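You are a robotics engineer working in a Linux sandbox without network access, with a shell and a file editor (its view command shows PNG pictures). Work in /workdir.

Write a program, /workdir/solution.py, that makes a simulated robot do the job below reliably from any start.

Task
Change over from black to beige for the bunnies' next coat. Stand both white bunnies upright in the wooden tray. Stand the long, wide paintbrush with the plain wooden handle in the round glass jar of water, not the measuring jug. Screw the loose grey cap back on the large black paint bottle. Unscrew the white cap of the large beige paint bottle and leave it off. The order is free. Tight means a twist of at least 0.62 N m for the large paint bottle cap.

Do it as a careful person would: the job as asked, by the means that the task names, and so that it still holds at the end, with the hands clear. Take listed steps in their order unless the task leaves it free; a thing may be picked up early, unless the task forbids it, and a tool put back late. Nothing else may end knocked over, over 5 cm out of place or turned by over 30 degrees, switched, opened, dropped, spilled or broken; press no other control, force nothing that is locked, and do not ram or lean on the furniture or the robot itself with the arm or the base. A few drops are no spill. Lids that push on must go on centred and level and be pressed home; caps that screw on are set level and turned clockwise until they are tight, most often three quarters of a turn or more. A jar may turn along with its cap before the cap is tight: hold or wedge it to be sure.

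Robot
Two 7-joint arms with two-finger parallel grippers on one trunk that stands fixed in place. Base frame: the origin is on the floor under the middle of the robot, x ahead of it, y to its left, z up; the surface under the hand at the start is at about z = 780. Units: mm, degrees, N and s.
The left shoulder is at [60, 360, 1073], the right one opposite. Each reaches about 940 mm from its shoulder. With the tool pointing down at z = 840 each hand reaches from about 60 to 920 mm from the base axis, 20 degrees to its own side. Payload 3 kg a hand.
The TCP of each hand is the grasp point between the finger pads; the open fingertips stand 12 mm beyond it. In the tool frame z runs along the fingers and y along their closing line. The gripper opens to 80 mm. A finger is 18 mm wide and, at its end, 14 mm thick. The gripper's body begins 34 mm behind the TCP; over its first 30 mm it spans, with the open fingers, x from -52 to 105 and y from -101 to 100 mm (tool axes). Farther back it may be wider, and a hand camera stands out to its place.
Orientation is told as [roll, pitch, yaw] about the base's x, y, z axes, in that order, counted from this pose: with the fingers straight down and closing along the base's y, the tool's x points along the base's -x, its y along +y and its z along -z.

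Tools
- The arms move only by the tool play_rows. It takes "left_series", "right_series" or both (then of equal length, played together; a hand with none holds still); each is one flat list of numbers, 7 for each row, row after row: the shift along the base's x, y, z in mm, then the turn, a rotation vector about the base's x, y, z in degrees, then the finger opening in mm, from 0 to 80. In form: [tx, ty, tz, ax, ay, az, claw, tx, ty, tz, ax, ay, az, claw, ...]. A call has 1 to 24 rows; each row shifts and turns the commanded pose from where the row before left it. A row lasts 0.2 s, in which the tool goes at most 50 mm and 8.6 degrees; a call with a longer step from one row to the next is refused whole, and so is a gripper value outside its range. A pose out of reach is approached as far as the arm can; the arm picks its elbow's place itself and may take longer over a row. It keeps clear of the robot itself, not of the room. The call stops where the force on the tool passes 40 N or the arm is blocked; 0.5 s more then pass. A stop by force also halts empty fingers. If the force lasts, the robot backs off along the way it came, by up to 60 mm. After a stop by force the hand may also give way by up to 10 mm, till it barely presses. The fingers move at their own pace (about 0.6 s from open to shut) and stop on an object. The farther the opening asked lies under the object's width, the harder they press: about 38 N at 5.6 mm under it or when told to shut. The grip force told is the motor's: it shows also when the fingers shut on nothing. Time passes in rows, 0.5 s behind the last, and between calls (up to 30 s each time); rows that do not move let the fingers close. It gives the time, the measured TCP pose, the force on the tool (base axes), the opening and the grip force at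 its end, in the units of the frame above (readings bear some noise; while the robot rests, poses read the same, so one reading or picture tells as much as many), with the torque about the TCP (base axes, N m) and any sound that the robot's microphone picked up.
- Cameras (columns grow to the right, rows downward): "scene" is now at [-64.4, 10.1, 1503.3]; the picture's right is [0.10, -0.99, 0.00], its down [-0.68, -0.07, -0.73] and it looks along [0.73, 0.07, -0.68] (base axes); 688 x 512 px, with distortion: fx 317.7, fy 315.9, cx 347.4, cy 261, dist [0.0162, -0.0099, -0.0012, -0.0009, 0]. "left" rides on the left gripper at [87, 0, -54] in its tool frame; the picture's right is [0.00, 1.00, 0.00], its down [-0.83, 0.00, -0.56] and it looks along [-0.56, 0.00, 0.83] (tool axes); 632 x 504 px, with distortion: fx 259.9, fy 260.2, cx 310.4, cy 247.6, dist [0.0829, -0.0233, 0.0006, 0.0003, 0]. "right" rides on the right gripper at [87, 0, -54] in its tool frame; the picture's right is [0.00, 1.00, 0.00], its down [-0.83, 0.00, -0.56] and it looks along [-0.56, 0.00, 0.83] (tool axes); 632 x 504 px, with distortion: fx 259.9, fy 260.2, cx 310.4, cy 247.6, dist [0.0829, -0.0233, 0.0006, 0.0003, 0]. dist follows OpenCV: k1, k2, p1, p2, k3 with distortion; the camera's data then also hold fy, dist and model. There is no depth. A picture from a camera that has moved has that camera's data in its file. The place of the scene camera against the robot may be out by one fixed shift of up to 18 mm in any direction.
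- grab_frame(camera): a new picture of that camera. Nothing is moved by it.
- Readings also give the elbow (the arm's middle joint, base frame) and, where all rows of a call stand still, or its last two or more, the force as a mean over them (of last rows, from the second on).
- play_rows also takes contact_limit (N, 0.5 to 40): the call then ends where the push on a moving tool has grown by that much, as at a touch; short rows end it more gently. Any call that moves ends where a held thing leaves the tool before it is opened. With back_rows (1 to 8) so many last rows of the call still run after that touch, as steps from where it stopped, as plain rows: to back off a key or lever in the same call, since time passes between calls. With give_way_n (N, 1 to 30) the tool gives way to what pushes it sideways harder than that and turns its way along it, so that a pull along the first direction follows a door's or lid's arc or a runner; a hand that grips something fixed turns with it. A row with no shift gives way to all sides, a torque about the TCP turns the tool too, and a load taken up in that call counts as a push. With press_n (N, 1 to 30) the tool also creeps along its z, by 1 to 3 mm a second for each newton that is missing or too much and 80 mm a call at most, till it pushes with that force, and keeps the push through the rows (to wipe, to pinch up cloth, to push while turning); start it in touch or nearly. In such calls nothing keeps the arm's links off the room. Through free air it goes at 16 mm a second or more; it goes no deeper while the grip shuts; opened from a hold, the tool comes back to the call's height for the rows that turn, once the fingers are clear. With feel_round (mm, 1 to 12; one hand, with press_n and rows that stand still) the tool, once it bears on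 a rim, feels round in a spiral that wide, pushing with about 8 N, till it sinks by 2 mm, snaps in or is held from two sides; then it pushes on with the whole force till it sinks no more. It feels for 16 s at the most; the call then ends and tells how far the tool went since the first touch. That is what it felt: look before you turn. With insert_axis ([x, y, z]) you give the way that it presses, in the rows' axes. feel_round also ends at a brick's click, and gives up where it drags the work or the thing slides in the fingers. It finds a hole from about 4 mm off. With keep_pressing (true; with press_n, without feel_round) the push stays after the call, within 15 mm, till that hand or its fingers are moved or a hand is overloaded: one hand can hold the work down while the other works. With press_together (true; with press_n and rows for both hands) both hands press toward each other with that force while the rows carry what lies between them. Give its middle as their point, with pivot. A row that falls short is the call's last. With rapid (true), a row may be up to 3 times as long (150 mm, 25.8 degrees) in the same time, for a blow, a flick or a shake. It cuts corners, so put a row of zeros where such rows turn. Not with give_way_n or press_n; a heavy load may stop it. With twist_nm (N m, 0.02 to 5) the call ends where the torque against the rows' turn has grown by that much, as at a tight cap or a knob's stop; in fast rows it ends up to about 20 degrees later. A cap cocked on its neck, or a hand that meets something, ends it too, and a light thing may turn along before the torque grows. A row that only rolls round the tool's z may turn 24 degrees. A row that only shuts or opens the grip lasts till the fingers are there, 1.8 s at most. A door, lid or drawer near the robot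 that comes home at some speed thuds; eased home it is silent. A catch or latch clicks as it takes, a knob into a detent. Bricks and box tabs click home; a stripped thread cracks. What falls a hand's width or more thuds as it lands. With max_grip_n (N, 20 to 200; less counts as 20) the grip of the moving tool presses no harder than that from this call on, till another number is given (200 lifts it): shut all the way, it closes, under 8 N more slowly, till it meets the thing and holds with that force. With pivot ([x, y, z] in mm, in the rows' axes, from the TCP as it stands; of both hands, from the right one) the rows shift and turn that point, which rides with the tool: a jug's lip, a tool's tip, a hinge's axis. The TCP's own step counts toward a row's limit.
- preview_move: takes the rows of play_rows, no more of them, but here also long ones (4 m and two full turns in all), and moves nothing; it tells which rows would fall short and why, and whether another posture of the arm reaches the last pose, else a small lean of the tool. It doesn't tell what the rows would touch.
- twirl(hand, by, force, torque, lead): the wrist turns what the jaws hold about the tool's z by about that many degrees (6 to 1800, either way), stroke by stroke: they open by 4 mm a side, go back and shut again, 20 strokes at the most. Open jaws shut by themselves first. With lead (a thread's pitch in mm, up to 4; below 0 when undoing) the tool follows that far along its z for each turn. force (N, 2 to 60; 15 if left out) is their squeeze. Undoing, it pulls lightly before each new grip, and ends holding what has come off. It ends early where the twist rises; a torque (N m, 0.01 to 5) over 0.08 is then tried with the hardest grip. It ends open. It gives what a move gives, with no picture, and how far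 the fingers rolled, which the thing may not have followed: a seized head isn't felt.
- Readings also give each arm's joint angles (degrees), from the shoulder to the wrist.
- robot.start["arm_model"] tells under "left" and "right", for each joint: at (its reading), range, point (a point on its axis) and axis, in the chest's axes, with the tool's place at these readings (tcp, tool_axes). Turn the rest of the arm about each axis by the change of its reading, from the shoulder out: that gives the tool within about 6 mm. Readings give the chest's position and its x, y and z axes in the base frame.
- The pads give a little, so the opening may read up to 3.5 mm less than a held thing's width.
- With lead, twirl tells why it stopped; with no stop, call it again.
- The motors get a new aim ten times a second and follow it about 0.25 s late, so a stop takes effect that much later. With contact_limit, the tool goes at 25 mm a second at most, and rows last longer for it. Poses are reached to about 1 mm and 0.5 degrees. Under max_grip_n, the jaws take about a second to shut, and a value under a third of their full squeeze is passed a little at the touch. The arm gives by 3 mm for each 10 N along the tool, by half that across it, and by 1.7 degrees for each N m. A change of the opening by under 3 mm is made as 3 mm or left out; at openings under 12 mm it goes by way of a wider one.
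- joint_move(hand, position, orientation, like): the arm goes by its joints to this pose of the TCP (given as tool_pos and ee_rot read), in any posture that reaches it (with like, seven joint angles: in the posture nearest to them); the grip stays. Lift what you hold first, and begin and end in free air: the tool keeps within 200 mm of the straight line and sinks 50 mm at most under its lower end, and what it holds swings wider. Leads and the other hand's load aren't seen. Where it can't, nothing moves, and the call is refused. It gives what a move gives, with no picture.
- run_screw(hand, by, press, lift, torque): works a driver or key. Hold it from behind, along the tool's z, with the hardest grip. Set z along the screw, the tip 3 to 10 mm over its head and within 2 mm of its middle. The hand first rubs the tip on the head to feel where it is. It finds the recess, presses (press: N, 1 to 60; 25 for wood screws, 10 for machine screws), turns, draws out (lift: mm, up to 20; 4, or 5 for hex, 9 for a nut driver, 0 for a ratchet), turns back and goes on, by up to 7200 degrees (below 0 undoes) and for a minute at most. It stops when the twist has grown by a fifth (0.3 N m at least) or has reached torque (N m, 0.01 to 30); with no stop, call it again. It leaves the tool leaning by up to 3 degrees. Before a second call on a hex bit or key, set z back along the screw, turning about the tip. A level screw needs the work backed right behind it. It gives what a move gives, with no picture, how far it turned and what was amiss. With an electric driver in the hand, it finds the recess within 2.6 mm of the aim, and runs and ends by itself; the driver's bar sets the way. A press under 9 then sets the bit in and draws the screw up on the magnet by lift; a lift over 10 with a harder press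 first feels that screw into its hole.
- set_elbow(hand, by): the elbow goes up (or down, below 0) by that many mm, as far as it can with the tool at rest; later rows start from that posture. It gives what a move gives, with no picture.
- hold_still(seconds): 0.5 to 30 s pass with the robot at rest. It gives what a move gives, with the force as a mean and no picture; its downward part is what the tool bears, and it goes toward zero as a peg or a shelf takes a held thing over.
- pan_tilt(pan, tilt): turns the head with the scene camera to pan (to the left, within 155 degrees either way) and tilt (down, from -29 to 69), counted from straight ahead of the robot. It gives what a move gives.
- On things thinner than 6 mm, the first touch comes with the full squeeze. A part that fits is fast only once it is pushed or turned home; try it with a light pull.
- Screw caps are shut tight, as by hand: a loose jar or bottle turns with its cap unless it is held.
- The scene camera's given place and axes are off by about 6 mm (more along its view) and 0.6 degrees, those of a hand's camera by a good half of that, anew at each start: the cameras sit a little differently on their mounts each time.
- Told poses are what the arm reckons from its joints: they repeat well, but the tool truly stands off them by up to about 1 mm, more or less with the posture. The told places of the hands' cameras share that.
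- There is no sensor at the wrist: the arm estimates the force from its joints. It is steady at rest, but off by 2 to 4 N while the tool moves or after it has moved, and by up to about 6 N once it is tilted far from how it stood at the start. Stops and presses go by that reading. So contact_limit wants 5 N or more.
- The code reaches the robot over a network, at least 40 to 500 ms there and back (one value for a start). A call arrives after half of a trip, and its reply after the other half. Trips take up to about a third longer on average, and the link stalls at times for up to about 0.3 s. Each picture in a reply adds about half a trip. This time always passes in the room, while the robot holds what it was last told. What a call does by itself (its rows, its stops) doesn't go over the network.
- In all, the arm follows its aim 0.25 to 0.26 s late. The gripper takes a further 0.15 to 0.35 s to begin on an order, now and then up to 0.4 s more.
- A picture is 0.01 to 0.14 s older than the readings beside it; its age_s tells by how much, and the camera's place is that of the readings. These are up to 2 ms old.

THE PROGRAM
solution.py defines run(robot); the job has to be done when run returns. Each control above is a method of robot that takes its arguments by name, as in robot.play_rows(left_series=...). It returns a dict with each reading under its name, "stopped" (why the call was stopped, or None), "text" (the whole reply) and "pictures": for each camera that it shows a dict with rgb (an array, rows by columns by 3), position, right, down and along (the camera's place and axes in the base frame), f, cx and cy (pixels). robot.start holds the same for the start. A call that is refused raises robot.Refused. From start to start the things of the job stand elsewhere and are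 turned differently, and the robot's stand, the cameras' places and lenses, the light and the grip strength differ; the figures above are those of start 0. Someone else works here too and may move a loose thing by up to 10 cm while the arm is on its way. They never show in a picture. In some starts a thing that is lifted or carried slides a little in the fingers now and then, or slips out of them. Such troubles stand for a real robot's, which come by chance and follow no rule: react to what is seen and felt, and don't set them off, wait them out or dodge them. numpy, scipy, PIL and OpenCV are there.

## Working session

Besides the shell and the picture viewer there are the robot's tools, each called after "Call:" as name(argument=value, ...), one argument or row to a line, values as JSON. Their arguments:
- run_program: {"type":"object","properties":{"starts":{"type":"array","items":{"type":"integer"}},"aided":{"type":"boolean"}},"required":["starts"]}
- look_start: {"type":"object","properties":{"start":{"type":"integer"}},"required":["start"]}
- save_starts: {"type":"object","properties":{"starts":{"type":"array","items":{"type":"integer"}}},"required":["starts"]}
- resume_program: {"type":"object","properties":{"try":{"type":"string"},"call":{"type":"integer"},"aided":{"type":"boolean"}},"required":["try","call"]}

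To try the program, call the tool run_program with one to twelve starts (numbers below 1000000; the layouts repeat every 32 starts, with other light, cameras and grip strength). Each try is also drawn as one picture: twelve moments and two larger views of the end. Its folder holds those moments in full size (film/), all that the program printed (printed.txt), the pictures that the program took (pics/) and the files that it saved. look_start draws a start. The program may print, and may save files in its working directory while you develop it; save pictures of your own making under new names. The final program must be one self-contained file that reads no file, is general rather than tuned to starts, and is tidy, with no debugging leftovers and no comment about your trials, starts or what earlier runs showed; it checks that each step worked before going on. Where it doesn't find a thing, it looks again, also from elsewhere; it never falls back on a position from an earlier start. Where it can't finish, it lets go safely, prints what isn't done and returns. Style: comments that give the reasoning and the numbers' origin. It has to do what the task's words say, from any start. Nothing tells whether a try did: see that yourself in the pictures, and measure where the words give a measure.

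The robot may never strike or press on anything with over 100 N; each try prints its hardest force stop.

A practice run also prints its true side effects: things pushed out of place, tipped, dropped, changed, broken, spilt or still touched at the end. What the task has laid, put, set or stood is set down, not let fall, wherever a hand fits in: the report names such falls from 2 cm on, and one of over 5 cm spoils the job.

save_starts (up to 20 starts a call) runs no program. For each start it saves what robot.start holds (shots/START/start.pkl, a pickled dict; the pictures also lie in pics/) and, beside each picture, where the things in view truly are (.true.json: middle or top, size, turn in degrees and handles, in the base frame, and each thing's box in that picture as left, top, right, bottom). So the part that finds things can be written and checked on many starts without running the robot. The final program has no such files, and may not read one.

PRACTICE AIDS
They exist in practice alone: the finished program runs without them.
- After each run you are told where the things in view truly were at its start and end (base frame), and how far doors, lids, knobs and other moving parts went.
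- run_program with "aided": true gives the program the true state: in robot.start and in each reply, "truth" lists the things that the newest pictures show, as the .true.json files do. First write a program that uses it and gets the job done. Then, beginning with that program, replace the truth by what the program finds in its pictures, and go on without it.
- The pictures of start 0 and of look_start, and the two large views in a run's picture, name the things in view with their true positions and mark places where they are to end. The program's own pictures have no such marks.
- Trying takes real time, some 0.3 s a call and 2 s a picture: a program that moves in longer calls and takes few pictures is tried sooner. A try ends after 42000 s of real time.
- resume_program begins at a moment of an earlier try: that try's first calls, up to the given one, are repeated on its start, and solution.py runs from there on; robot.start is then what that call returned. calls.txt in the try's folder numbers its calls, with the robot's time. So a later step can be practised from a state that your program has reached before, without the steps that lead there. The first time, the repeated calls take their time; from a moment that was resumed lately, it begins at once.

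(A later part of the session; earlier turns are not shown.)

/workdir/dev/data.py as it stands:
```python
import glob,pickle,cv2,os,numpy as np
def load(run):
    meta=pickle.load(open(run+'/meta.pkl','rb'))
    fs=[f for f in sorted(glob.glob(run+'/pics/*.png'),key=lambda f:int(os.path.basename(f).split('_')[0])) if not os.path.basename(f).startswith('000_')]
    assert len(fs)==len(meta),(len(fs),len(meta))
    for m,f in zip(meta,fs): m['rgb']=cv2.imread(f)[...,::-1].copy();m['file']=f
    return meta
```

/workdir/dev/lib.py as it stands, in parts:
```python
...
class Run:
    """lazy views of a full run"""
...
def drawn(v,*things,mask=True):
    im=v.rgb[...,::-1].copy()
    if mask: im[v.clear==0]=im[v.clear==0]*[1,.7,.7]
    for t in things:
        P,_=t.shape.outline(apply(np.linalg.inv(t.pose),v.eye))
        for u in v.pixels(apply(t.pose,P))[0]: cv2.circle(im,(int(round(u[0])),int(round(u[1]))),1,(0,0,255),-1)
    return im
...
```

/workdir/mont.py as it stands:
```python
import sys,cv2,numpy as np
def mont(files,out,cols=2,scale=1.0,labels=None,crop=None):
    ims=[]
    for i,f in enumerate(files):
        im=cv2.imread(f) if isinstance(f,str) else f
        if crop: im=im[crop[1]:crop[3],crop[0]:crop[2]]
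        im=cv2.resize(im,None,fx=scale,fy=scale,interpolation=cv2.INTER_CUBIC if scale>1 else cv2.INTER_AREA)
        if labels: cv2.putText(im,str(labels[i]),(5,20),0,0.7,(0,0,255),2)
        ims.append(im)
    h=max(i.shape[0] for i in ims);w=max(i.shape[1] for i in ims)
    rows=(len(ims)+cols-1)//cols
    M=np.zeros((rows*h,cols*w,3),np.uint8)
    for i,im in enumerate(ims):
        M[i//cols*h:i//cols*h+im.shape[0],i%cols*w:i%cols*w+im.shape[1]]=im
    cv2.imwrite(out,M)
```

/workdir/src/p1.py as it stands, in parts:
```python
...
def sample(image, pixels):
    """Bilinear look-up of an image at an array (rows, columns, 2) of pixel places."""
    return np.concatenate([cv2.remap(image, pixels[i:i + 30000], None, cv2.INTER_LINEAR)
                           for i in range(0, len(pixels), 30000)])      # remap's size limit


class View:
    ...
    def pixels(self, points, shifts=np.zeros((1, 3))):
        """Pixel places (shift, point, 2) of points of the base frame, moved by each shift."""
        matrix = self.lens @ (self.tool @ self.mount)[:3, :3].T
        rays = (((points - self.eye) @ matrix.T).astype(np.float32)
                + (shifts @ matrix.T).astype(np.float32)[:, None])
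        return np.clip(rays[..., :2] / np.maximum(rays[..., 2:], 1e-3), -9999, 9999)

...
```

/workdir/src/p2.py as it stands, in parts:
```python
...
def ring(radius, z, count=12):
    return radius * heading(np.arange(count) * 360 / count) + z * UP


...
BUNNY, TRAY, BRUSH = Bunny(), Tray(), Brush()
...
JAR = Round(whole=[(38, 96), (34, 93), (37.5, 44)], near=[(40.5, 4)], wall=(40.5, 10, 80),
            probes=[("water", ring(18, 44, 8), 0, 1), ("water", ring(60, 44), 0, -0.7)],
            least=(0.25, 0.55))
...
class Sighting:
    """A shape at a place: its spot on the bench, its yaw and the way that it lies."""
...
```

```bash
cd /workdir && cat > dev/t.py <<'E'
from lib import *
R=Run('020_start53')
ims=[]
for i in (24,30,31,34,37,38):
    im=drawn(R[i],mask=False);cv2.putText(im,'%d %.0f %s'%(i,R.meta[i]['time'],R.meta[i]['cam']),(30,50),0,1,(0,0,255),2);ims.append(im)
cv2.imwrite('/tmp/a.png',np.vstack([np.hstack(ims[:3]),np.hstack(ims[3:])]))
E
cd dev && python t.py; ls ../runs/020_start53/film
```

```text
00_0s.png
01_23s.png
02_69s.png
03_112s.png
04_140s.png
05_178s.png
06_225s.png
07_283s.png
08_357s.png
09_497s.png
10_617s.png
11_729s.png
```

View /tmp/a.png

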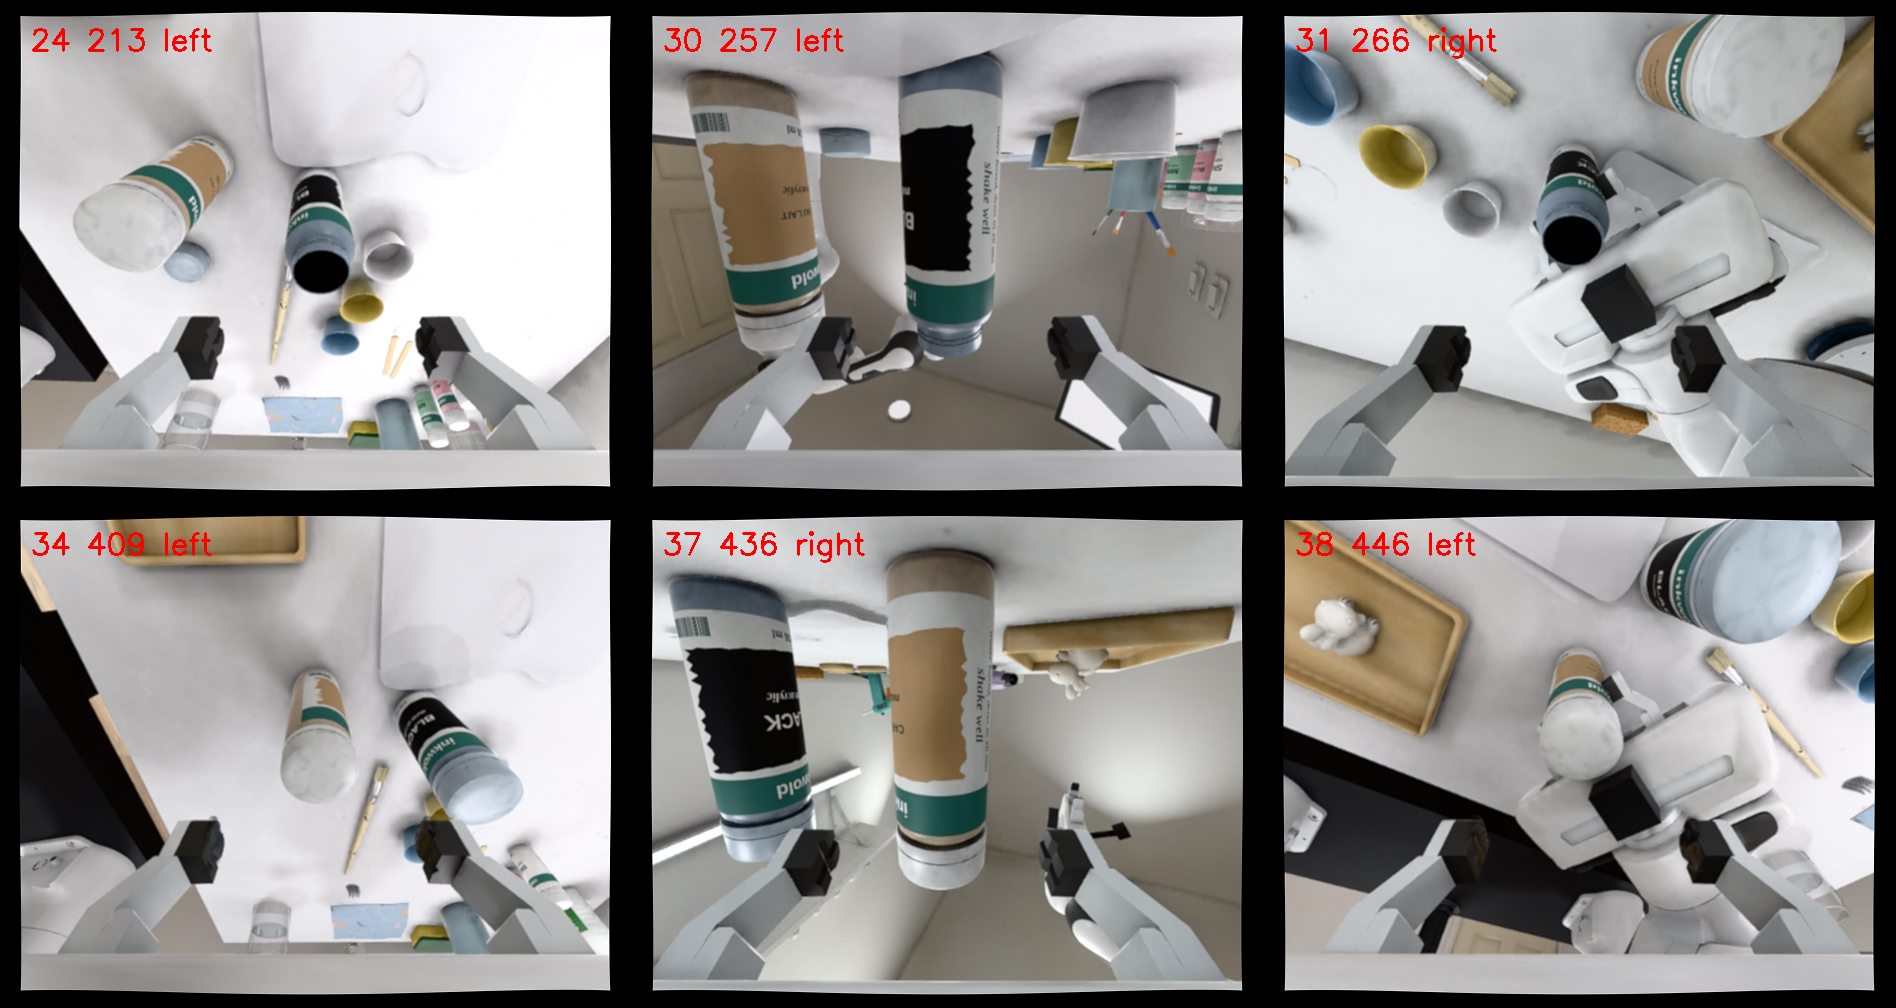

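```bash
cd /workdir && for d in runs/020* runs/019_start5 runs/019_start32; do echo $d $(grep -B1 lowered $d/log.txt | grep "stop" | sed -n 4p | cut -c1-70); done; cat > dev/t.py <<'E'
from lib import *
ims=[]
for n in (53,49):
  R=Run('020_start%d'%n)
  for i in [i for i in range(48,len(R.meta)) if any('upper pal' in t['name'] for t in R.meta[i]['truth'])][::3][:3]:
    im=drawn(R[i],mask=False);cv2.putText(im,'%d %.0f %s'%(i,R.meta[i]['time'],R.meta[i]['cam']),(30,50),0,1,(0,0,255),2);ims.append(im)
cv2.imwrite('/tmp/a.png',np.vstack([np.hstack(ims[:3]),np.hstack(ims[3:])]))
E
cd dev && python t.py
```

```text
runs/020_start38 728.7 stop left 575.8 149.5 793.9 -0.2 -0.1 0.0 -73.4 | stopped in
runs/020_start39 585.8 stop right 350.2 -0.0 794.0 -0.1 -0.1 0.0 121.4 | stopped in
runs/020_start40 565.7 stop left 351.0 -49.9 793.6 -0.3 0.2 0.0 -73.8 | stopped in
runs/020_start47
runs/020_start49 559.0 stop left 651.3 50.1 794.5 -0.1 0.1 0.0 -43.8 | stopped in r
runs/020_start53 553.3 stop left 575.4 175.0 794.6 -0.0 -0.2 0.0 -13.1 | stopped in
runs/020_start54 869.3 stop left 574.4 225.8 794.1 0.2 0.1 -0.0 -104.3 | stopped in
runs/020_start58 568.2 stop left 377.1 0.7 794.0 -0.0 0.3 0.0 -88.6 | stopped in ro
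runs/019_start5 485.3 stop right 577.2 -48.5 926.4 -0.2 0.1 0.0 74.9 | stopped in
runs/019_start32 581.7 stop left 474.2 100.6 794.6 -0.3 0.0 0.0 -95.9 | stopped in
```

View /tmp/a.png

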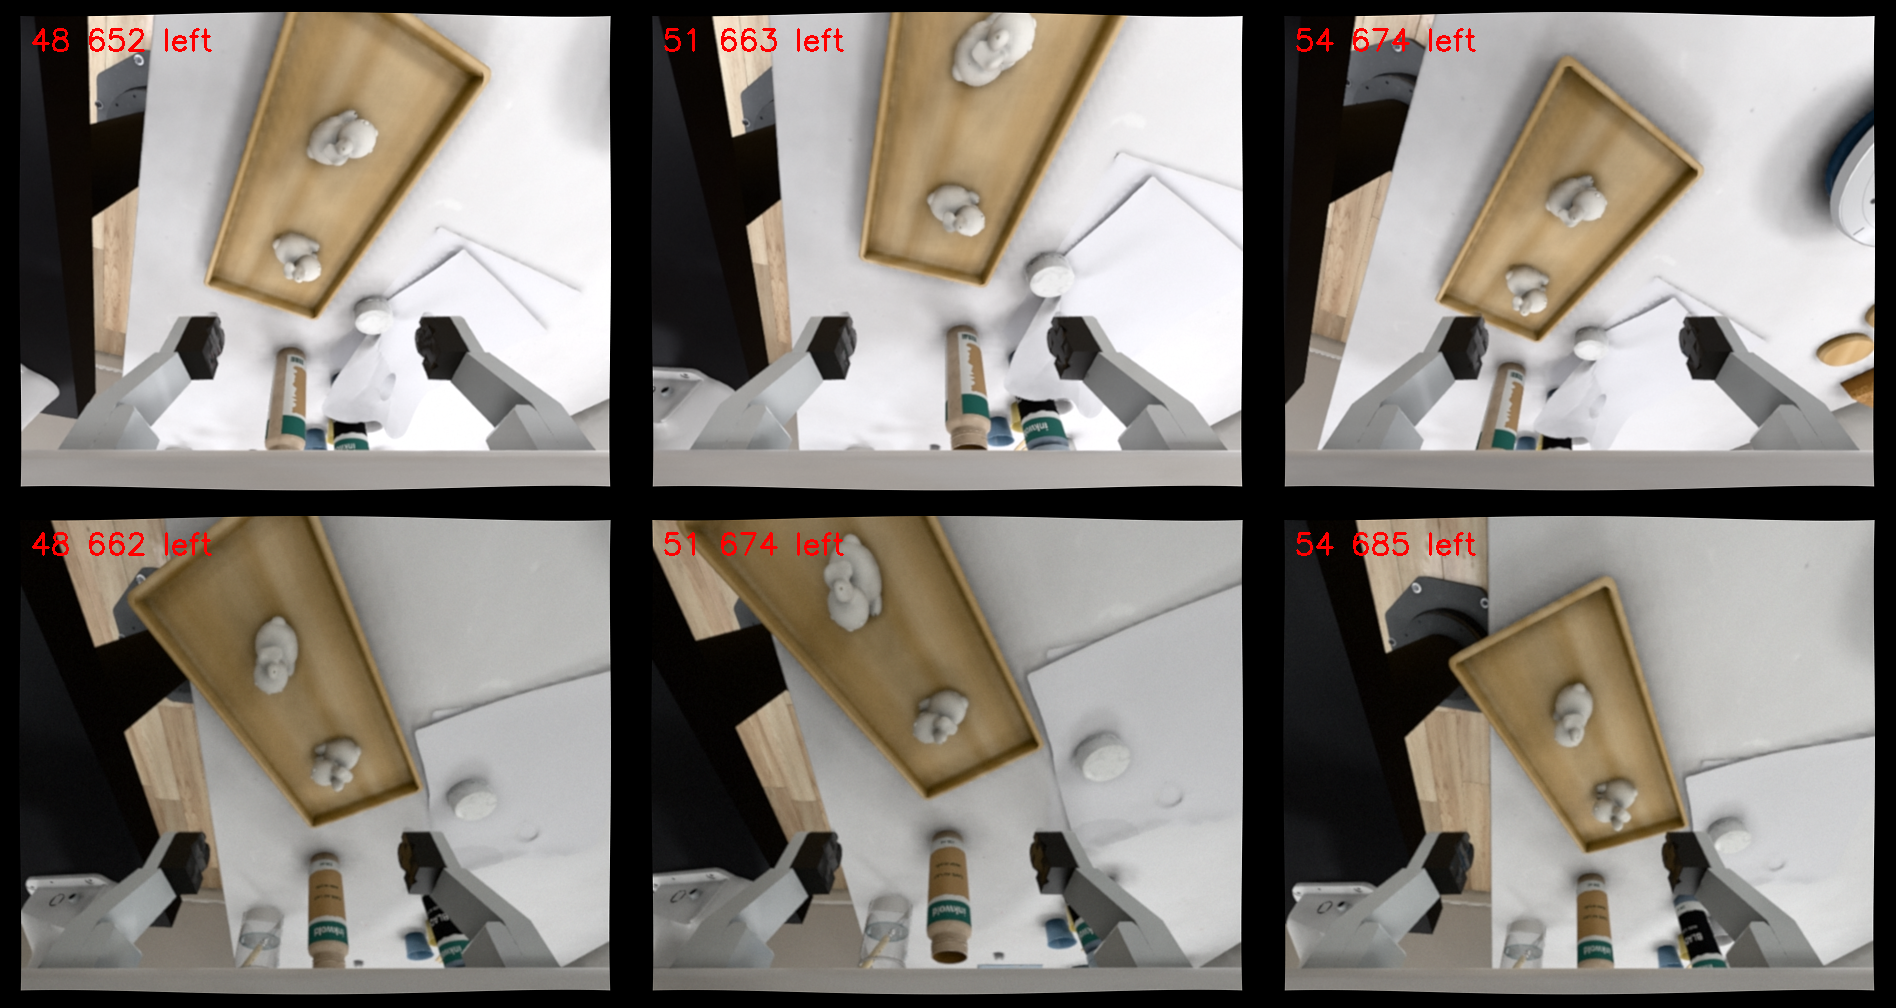

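```bash
cd /workdir && awk '$1>90' runs/020_start47/log.txt | grep -v "  at .* 9[79][0-9] -\?0 \|1060\|find \(tray\|jar\|brush\|grey\|black\|beige\)\|inspect" | cut -c1-190 | head -90; for s in 38 54; do echo == $s; grep "bunny" runs/020_start$s/log.txt | awk '$1<420'| grep -v TRUE | cut -c1-180 | head -24; done; awk '$1>880 && $1<1015' runs/020_start54/log.txt | grep jar | cut -c1-180
```

```text
 102.3   at left 645 210 862 -15 -1 0 2 q 19 26 -7 117 30 37 -8
 102.3   find first bunny v17+1 BUNNY(656 197 780 y4 r0 c0.77 e0.55) err -0.5 0.8 BUNNY(690 194 780 y-5 r0 c0.81 e0.25) err 33.5 -1.8
 102.3 still first bunny True
 108.5       TRUE bunny figurine 659 194 811 yaw -12.0 tilt 5
 108.5   grip left 26.5 F 36.2 T -0.14
 110.6       TRUE bunny figurine 659 194 836 yaw -12.0 tilt 5
 110.6 TROUBLE the load slipped out of the left hand
 111.9       TRUE bunny figurine 642 102 810 yaw -2.0 tilt 0
 111.9       TRUE bunny figurine 644 140 794 yaw 46.0 tilt 100
 111.9    stop left 645.0 195.2 865.9 -14.9 -0.9 0.0 2.2 | stopped in row 4 (left hand): the held thing left the tool; the commanded pose is now the measured one
 160.2   find first bunny v18+8 BUNNY(643 102 780 y4 r0 c0.58 e0.36) err 1.2 0.5 BUNNY(636 151 780 y255 r1 c0.65 e0.22) err -5.1 9.7
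 160.2   find second bunny v18+8 BUNNY(636 151 780 y255 r1 c0.65 e0.22) err -5.1 9.7 BUNNY(907 -360 780 y111 r2 c0.44 e0.34) err 269.1 -460.0
 203.5   find first bunny v29+3 BUNNY(642 102 780 y2 r0 c0.61 e0.46) err 0.0 0.5
 214.9   find second bunny v32+3 BUNNY(642 144 780 y35 r2 c0.66 e0.55) err 0.3 0.5 BUNNY(575 256 780 y249 r2 c0.12 e0.12) err -87.9 63.1
 214.9 grasp -inf None
 214.9 grasp -inf None
 214.9 TROUBLE there is no room to grasp the second bunny
 258.7   find first bunny v35+8 BUNNY(643 102 780 y4 r0 c0.57 e0.42) err 1.0 -0.2 BUNNY(643 144 780 y36 r2 c0.65 e0.31) err 1.2 0.8
 258.7   find second bunny v35+8 BUNNY(643 144 780 y36 r2 c0.65 e0.31) err 1.2 0.8 BUNNY(812 867 780 y65 r2 c0.42 e0.44) err 156.6 671.8
 301.1   find first bunny v46+3 BUNNY(642 102 780 y1 r0 c0.59 e0.47) err 0.0 0.2
 312.5   find second bunny v49+3 BUNNY(643 144 780 y35 r2 c0.66 e0.56) err 0.6 1.0 BUNNY(574 286 780 y62 r0 c0.04 e0.21) err -85.0 92.2
 312.5 grasp -inf None
 312.5 grasp -inf None
 312.5 TROUBLE there is no room to grasp the second bunny
 359.5   find first bunny v52+8 BUNNY(908 -360 780 y121 r2 c0.50 e0.47) err 269.7 -459.4 BUNNY(644 102 780 y2 r0 c0.56 e0.37) err 1.5 0.0
 359.5   find second bunny v52+8 BUNNY(644 102 780 y2 r0 c0.56 e0.37) err 1.5 0.0 BUNNY(644 145 780 y35 r2 c0.64 e0.28) err 1.8 1.5
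 402.6   find first bunny v63+3 BUNNY(912 -358 780 y124 r2 c0.33 e0.30) err 273.6 -457.0 BUNNY(834 -430 780 y100 r0 c0.18 e0.28) err 192.2 -532.5
 418.1   find second bunny v66+3 BUNNY(643 144 780 y34 r2 c0.67 e0.52) err 0.5 0.4 BUNNY(642 102 780 y0 r0 c0.59 e0.45) err -0.2 0.5
 418.1 grasp 0 ('left', '-12 0 29', 'cost 0')
 428.6   at left 630 102 864 0 -0 0 0 q 32 29 -8 110 6 41 20
 428.6   find second bunny v69+1 BUNNY(642 103 780 y5 r0 c0.56 e0.53) err -0.5 1.0 BUNNY(640 150 780 y242 r1 c0.71 e0.37) err -1.1 8.1
 428.6 still second bunny True
 432.2    stop left 629.8 102.1 820.5 0.1 -0.2 0.0 0.0 | stopped in row 11 (left hand): the force on the tool changed by as much as was asked; the commanded pose now lies on the row's line, 
 432.2 TROUBLE the left hand did not get to its goal: stopped in row 11 (left hand): the force on the tool changed by as much as was asked; the commanded pose now lies on the row's line, as 
 434.1       TRUE bunny figurine 640 108 810 yaw -5.0 tilt 0
 434.1       TRUE bunny figurine 643 148 793 yaw 35.0 tilt 103
 480.5   find first bunny v70+8 BUNNY(639 106 780 y1 r0 c0.61 e0.36) err -0.8 -1.5 BUNNY(635 150 780 y302 r1 c0.66 e0.22) err -3.1 4.5
 480.5   find second bunny v70+8 BUNNY(635 150 780 y302 r1 c0.66 e0.22) err -3.1 4.5 BUNNY(901 -356 780 y115 r0 c0.45 e0.28) err 260.8 -463.2
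 522.9   find first bunny v81+3 BUNNY(640 108 780 y-1 r0 c0.58 e0.47) err 0.2 0.5
 534.8   find second bunny v84+3 BUNNY(640 153 780 y24 r2 c0.63 e0.54) err 0.4 1.0 BUNNY(570 250 780 y355 r1 c0.16 e0.16) err -87.9 59.8
 534.8 grasp -inf None
 534.8 grasp -45 ('left', '2 3 20', 'cost 0')
 549.6   at left 635 165 852 -9 -5 0 -59 q 18 26 1 120 14 26 -52
 549.6   find second bunny v87+1 BUNNY(639 154 780 y29 r2 c0.71 e0.60) err -0.5 2.9 BUNNY(673 23 780 y152 r1 c0.50 e0.32) err 30.3 -87.7
 549.6 still second bunny True
 555.8       TRUE bunny figurine 641 164 793 yaw 54.0 tilt 102
 555.8   grip left 42.5 F 34.3 T -0.03
 557.9       TRUE bunny figurine 641 163 818 yaw 54.0 tilt 102
 559.8       TRUE bunny figurine 641 163 885 yaw 54.0 tilt 102
 561.7       TRUE bunny figurine 706 184 884 yaw 31.0 tilt 104
 565.1       TRUE bunny figurine 705 184 824 yaw 31.0 tilt 104
 565.1   at left 702 179 830 -10 -1 0 -83 q 10 38 5 103 11 37 -78
 570.4       TRUE bunny figurine 705 185 793 yaw 31.0 tilt 104
 570.4    stop left 702.1 178.7 798.6 -10.5 -0.9 0.0 -82.8 | stopped in row 23 (left hand): the force on the tool changed by as much as was asked; the commanded pose now lies on the row's li
 570.4 lowered 0.3 0.2 0.7
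 583.5   find second bunny v88+3 BUNNY(703 189 780 y21 r2 c0.75 e0.57) err -0.2 1.5 BUNNY(586 302 780 y281 r3 c0.20 e0.19) err -55.5 143.0
 583.5 grasp -inf None
 583.5 grasp -31 ('left', '2 3 20', 'cost 0')
 600.0   at left 690 218 846 -26 -14 0 -61 q -0 32 13 115 49 22 -96
 600.0   find second bunny v91+1 BUNNY(638 52 780 y149 r2 c0.54 e0.34) err -1.1 -51.7 BUNNY(691 219 780 y15 r1 c0.47 e0.36) err -13.9 38.9
 600.0 still second bunny True
 606.1       TRUE bunny figurine 707 188 792 yaw 33.0 tilt 103
 606.1   grip left 55.4 F 35.7 T -0.2
 608.1       TRUE bunny figurine 707 187 817 yaw 33.0 tilt 103
 609.9       TRUE bunny figurine 706 187 849 yaw 33.0 tilt 103
 611.7       TRUE bunny figurine 704 197 848 yaw 12.0 tilt 103
 613.8       TRUE bunny figurine 703 197 825 yaw 12.0 tilt 103
 613.8   at left 702 204 830 -30 -4 0 -83 q -2 38 13 106 38 35 -106
 619.1       TRUE bunny figurine 703 197 792 yaw 13.0 tilt 104
 619.1    stop left 701.7 204.2 797.6 -29.5 -3.7 0.0 -82.3 | stopped in row 23 (left hand): the force on the tool changed by as much as was asked; the commanded pose now lies on the row's li
 619.1 lowered -0.2 -0.1 -0.4
 632.8   find second bunny v92+3 BUNNY(703 202 780 y5 r2 c0.74 e0.52) err -0.2 1.2
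 632.8 grasp -inf None
 632.8 grasp -30 ('left', '2 3 20', 'cost 0')
 649.2   at left 707 193 851 15 3 -0 -78 q 18 40 -1 92 -15 57 -51
 649.2   find second bunny v95+1 BUNNY(698 200 780 y140 r1 c0.73 e0.43) err -7.9 0.1 BUNNY(592 289 780 y78 r1 c0.09 e0.23) err -115.2 93.3
 649.2 still second bunny True
 655.4       TRUE bunny figurine 706 199 793 yaw 14.0 tilt 103
 655.4   grip left 56.4 F 36.4 T 0.06
 657.5       TRUE bunny figurine 706 198 817 yaw 14.0 tilt 103
 659.2 TROUBLE the load slid half out of the left hand
 661.2       TRUE bunny figurine 705 189 843 yaw 23.0 tilt 104
== 38
  36.8   find first bunny v0+8 BUNNY(911 -314 780 y122 r3 c0.40 e0.52) err 163.3 -436.1 BUNNY(689 178 780 y95 r0 c0.48 e0.36) err -2.2 0.5
  36.8   find second bunny v0+8 BUNNY(689 178 780 y95 r0 c0.48 e0.36) err -2.2 0.5 BUNNY(752 130 780 y100 r2 c0.56 e0.21) err 5.7 13.4
  82.0   find first bunny v11+3 BUNNY(903 -300 780 y99 r0 c0.26 e0.26) err 153.0 -417.8 BUNNY(836 -380 780 y100 r0 c0.15 e0.24) err 85.8 -498.5
  96.7   find first bunny v14+3 BUNNY(755 125 780 y81 r2 c0.54 e0.29) err 9.6 6.5 BUNNY(554 273 780 y252 r3 c0.18 e0.15) err -135.5 100.1
 108.8   find first bunny v17+3 BUNNY(749 118 780 y95 r0 c0.48 e0.53) err -1.0 -0.5
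 108.8 inspect first bunny BUNNY(749 118 780 y95 r0 c0.48 e0.53) err -1.0 -0.5
 120.9   find second bunny v20+3 BUNNY(699 176 780 y68 r2 c0.62 e0.25) err 11.9 -2.2 BUNNY(554 307 780 y98 r0 c0.21 e0.20) err -136.5 130.2
 133.0   find second bunny v23+3 BUNNY(690 176 780 y95 r0 c0.63 e0.76) err -0.8 -0.5
 144.6   find second bunny v26+3 BUNNY(952 386 780 y252 r1 c0.15 e0.25) err 265.0 207.3 BUNNY(961 416 780 y334 r2 c0.08 e0.20) err 268.2 234.9
 158.7   find second bunny v29+3 BUNNY(606 1045 780 y151 r2 c0.15 e0.16) err -83.6 871.8 BUNNY(510 1094 780 y260 r3 c0.15 e0.15) err -180.0 920.7
 158.7 TROUBLE the second bunny was not found
 202.4   find first bunny v32+8 BUNNY(692 178 780 y88 r0 c0.47 e0.37) err 0.5 0.8 BUNNY(747 118 780 y105 r0 c0.45 e0.35) err -2.8 -0.2
 202.4   find second bunny v32+8 BUNNY(747 118 780 y105 r0 c0.45 e0.35) err -2.8 -0.2 BUNNY(912 -305 780 y111 r2 c0.40 e0.31) err 165.4 -421.0
 243.8   find first bunny v43+3 BUNNY(690 176 780 y94 r0 c0.50 e0.51) err -0.8 -0.5
 243.8 inspect first bunny BUNNY(690 176 780 y94 r0 c0.50 e0.51) err -0.8 -0.5
 256.1   find second bunny v46+3 BUNNY(750 118 780 y100 r0 c0.49 e0.50) err -0.2 0.0
 256.1 inspect second bunny BUNNY(750 118 780 y100 r0 c0.49 e0.50) err -0.2 0.0
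 270.6   find first bunny v49+1 BUNNY(690 178 780 y94 r0 c0.65 e0.74) err -1.0 0.5 BUNNY(755 87 780 y-2 r2 c0.38 e0.39) err 5.5 -35.3
 270.6 still first bunny True
 319.6   find second bunny v51+1 BUNNY(750 118 780 y96 r0 c0.71 e0.78) err -0.5 0.2 BUNNY(752 88 780 y280 r3 c0.64 e0.20) err 1.3 -26.3
 319.6 still second bunny True
== 54
  38.5   find first bunny v0+8 BUNNY(686 274 780 y105 r0 c0.37 e0.42) err -4.5 -2.5 BUNNY(880 737 780 y10 r2 c0.42 e0.18) err 190.2 455.8
  38.5   find second bunny v0+8 BUNNY(880 737 780 y10 r2 c0.42 e0.18) err 190.2 455.8 BUNNY(965 -262 780 y159 r3 c0.21 e0.37) err 218.7 -481.8
  81.4   find first bunny v11+3 BUNNY(690 276 780 y96 r0 c0.42 e0.48) err -0.5 -0.5 BUNNY(755 226 780 y85 r2 c0.45 e0.28) err 9.3 8.1
  81.4 inspect first bunny BUNNY(690 276 780 y96 r0 c0.42 e0.48) err -0.5 -0.5
  92.6   find second bunny v14+3 BUNNY(824 762 780 y90 r1 c0.09 e0.19) err 128.1 486.0 BUNNY(768 668 780 y295 r3 c0.09 e0.08) err 75.2 395.1
 109.6   find second bunny v17+3 BUNNY(836 -287 780 y101 r0 c0.19 e0.26) err 86.2 -504.8 BUNNY(954 -220 780 y29 r0 c0.15 e0.20) err 204.2 -437.5
 124.5   find second bunny v20+3 BUNNY(758 218 780 y71 r2 c0.61 e0.26) err 11.7 -1.2
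 137.3   find second bunny v23+3 BUNNY(944 530 780 y156 r2 c0.04 e0.27) err 253.8 257.4 BUNNY(847 702 780 y208 r2 c0.10 e0.13) err 153.9 428.4
 137.3 TROUBLE the second bunny was not found
 180.2   find first bunny v26+8 BUNNY(687 275 780 y108 r0 c0.32 e0.42) err -4.2 -2.2 BUNNY(740 233 780 y66 r3 c0.38 e0.18) err -11.2 11.1
 180.2   find second bunny v26+8 BUNNY(740 233 780 y66 r3 c0.38 e0.18) err -11.2 11.1 BUNNY(912 -210 780 y102 r2 c0.20 e0.36) err 166.4 -426.6
 222.4   find first bunny v37+3 BUNNY(698 280 780 y69 r2 c0.65 e0.28) err 11.4 2.1
 234.8   find first bunny v40+3 BUNNY(691 276 780 y96 r0 c0.60 e0.61) err -0.2 -0.5
 254.7   find first bunny v43+3 BUNNY(915 -207 780 y139 r2 c0.15 e0.35) err 167.3 -421.2 BUNNY(836 -276 780 y100 r0 c0.11 e0.27) err 86.0 -494.5
 254.7 inspect first bunny BUNNY(915 -207 780 y139 r2 c0.15 e0.35) err 167.3 -421.2
 269.6   find second bunny v46+3 BUNNY(690 276 780 y95 r0 c0.61 e0.66) err -0.5 -0.5 BUNNY(750 217 780 y99 r0 c0.49 e0.45) err -0.2 -0.8
 281.8   find second bunny v49+3 BUNNY(698 280 780 y70 r2 c0.68 e0.27) err 11.2 2.4 BUNNY(754 224 780 y82 r2 c0.50 e0.31) err 8.8 5.6
 299.2   find second bunny v52+3 BUNNY(992 -253 780 y249 r2 c0.31 e0.16) err 238.1 -470.1 BUNNY(836 -286 780 y101 r0 c0.14 e0.26) err 86.2 -504.0
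 311.8   find second bunny v55+3
 311.8 TROUBLE the second bunny was not found
 352.5   find first bunny v58+8 BUNNY(690 276 780 y94 r0 c0.51 e0.43) err -1.2 -0.8 BUNNY(751 214 780 y99 r2 c0.25 e0.30) err 5.5 -2.9
 352.5   find second bunny v58+8 BUNNY(751 214 780 y99 r2 c0.25 e0.30) err 5.5 -2.9 BUNNY(915 324 780 y-5 r0 c0.33 e0.22) err 165.0 105.8
 391.1   find first bunny v69+3 BUNNY(691 276 780 y95 r0 c0.51 e0.48) err -0.2 -0.8
 391.1 inspect first bunny BUNNY(691 276 780 y95 r0 c0.51 e0.48) err -0.2 -0.8
 907.0   find jar v95+3 JAR(500 -210 780 y0 r0 c0.20 e1.20) err 0.5 -0.5
 921.6   find jar v98+3 JAR(950 578 780 y0 r0 c0.20 e0.13) err 450.0 788.0 JAR(914 607 780 y0 r0 c0.24 e0.08) err 414.5 817.0
 932.4   find jar v101+3 JAR(892 614 780 y0 r0 c0.17 e0.10) err 392.0 824.2 JAR(946 575 780 y0 r0 c0.14 e0.12) err 446.2 784.8
 932.4 TROUBLE the jar was not found
 974.4   find jar v104+8 JAR(501 -211 780 y0 r0 c0.50 e0.89) err 0.8 -1.0 JAR(935 503 780 y0 r0 c0.15 e0.30) err 435.0 713.2
1001.6   find jar v112+3 JAR(500 -210 780 y0 r0 c0.39 e1.20) err 0.5 -0.2
1001.6 inspect jar JAR(500 -210 780 y0 r0 c0.39 e1.20) err 0.5 -0.2
```

```bash
cd /workdir && cat > dev/t.py <<'E'
from lib import *
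ims=[]
for n,i,t in ((54,96,Sighting(JAR,[500,-210,780])),(54,21,Sighting(BUNNY,[750,218,780],96)),(54,44,Sighting(BUNNY,[915,-207,780],139,2)),(53,12,Sighting(BUNNY,[567,294,780],188)),(47,33,Sighting(BUNNY,[642,144,780],35,2)),(47,89,Sighting(BUNNY,[703,189,780],21,2))):
    R=Run('020_start%d'%n);v=R[i]
    im=drawn(v,t,mask=False);cv2.putText(im,'%d: %d'%(n,i),(30,50),0,1,(0,0,255),2);ims.append(im)
    if t.shape is JAR:
        for k in (95,96,97,112,113): print(np.median(sample(R[k].tints,R[k].pixels(t.spot+ring(18,44,8)))[0],0)*10)
cv2.imwrite('/tmp/a.png',np.vstack([np.hstack(ims[:3]),np.hstack(ims[3:])]))
E
cd dev && python t.py
```

```text
[-3.25 -0.48  0.3 ]
[-2.99 -0.43  0.61]
[-0.65 -0.4   0.3 ]
[-3.42 -0.48  0.04]
[-3.03 -0.38  0.34]
```

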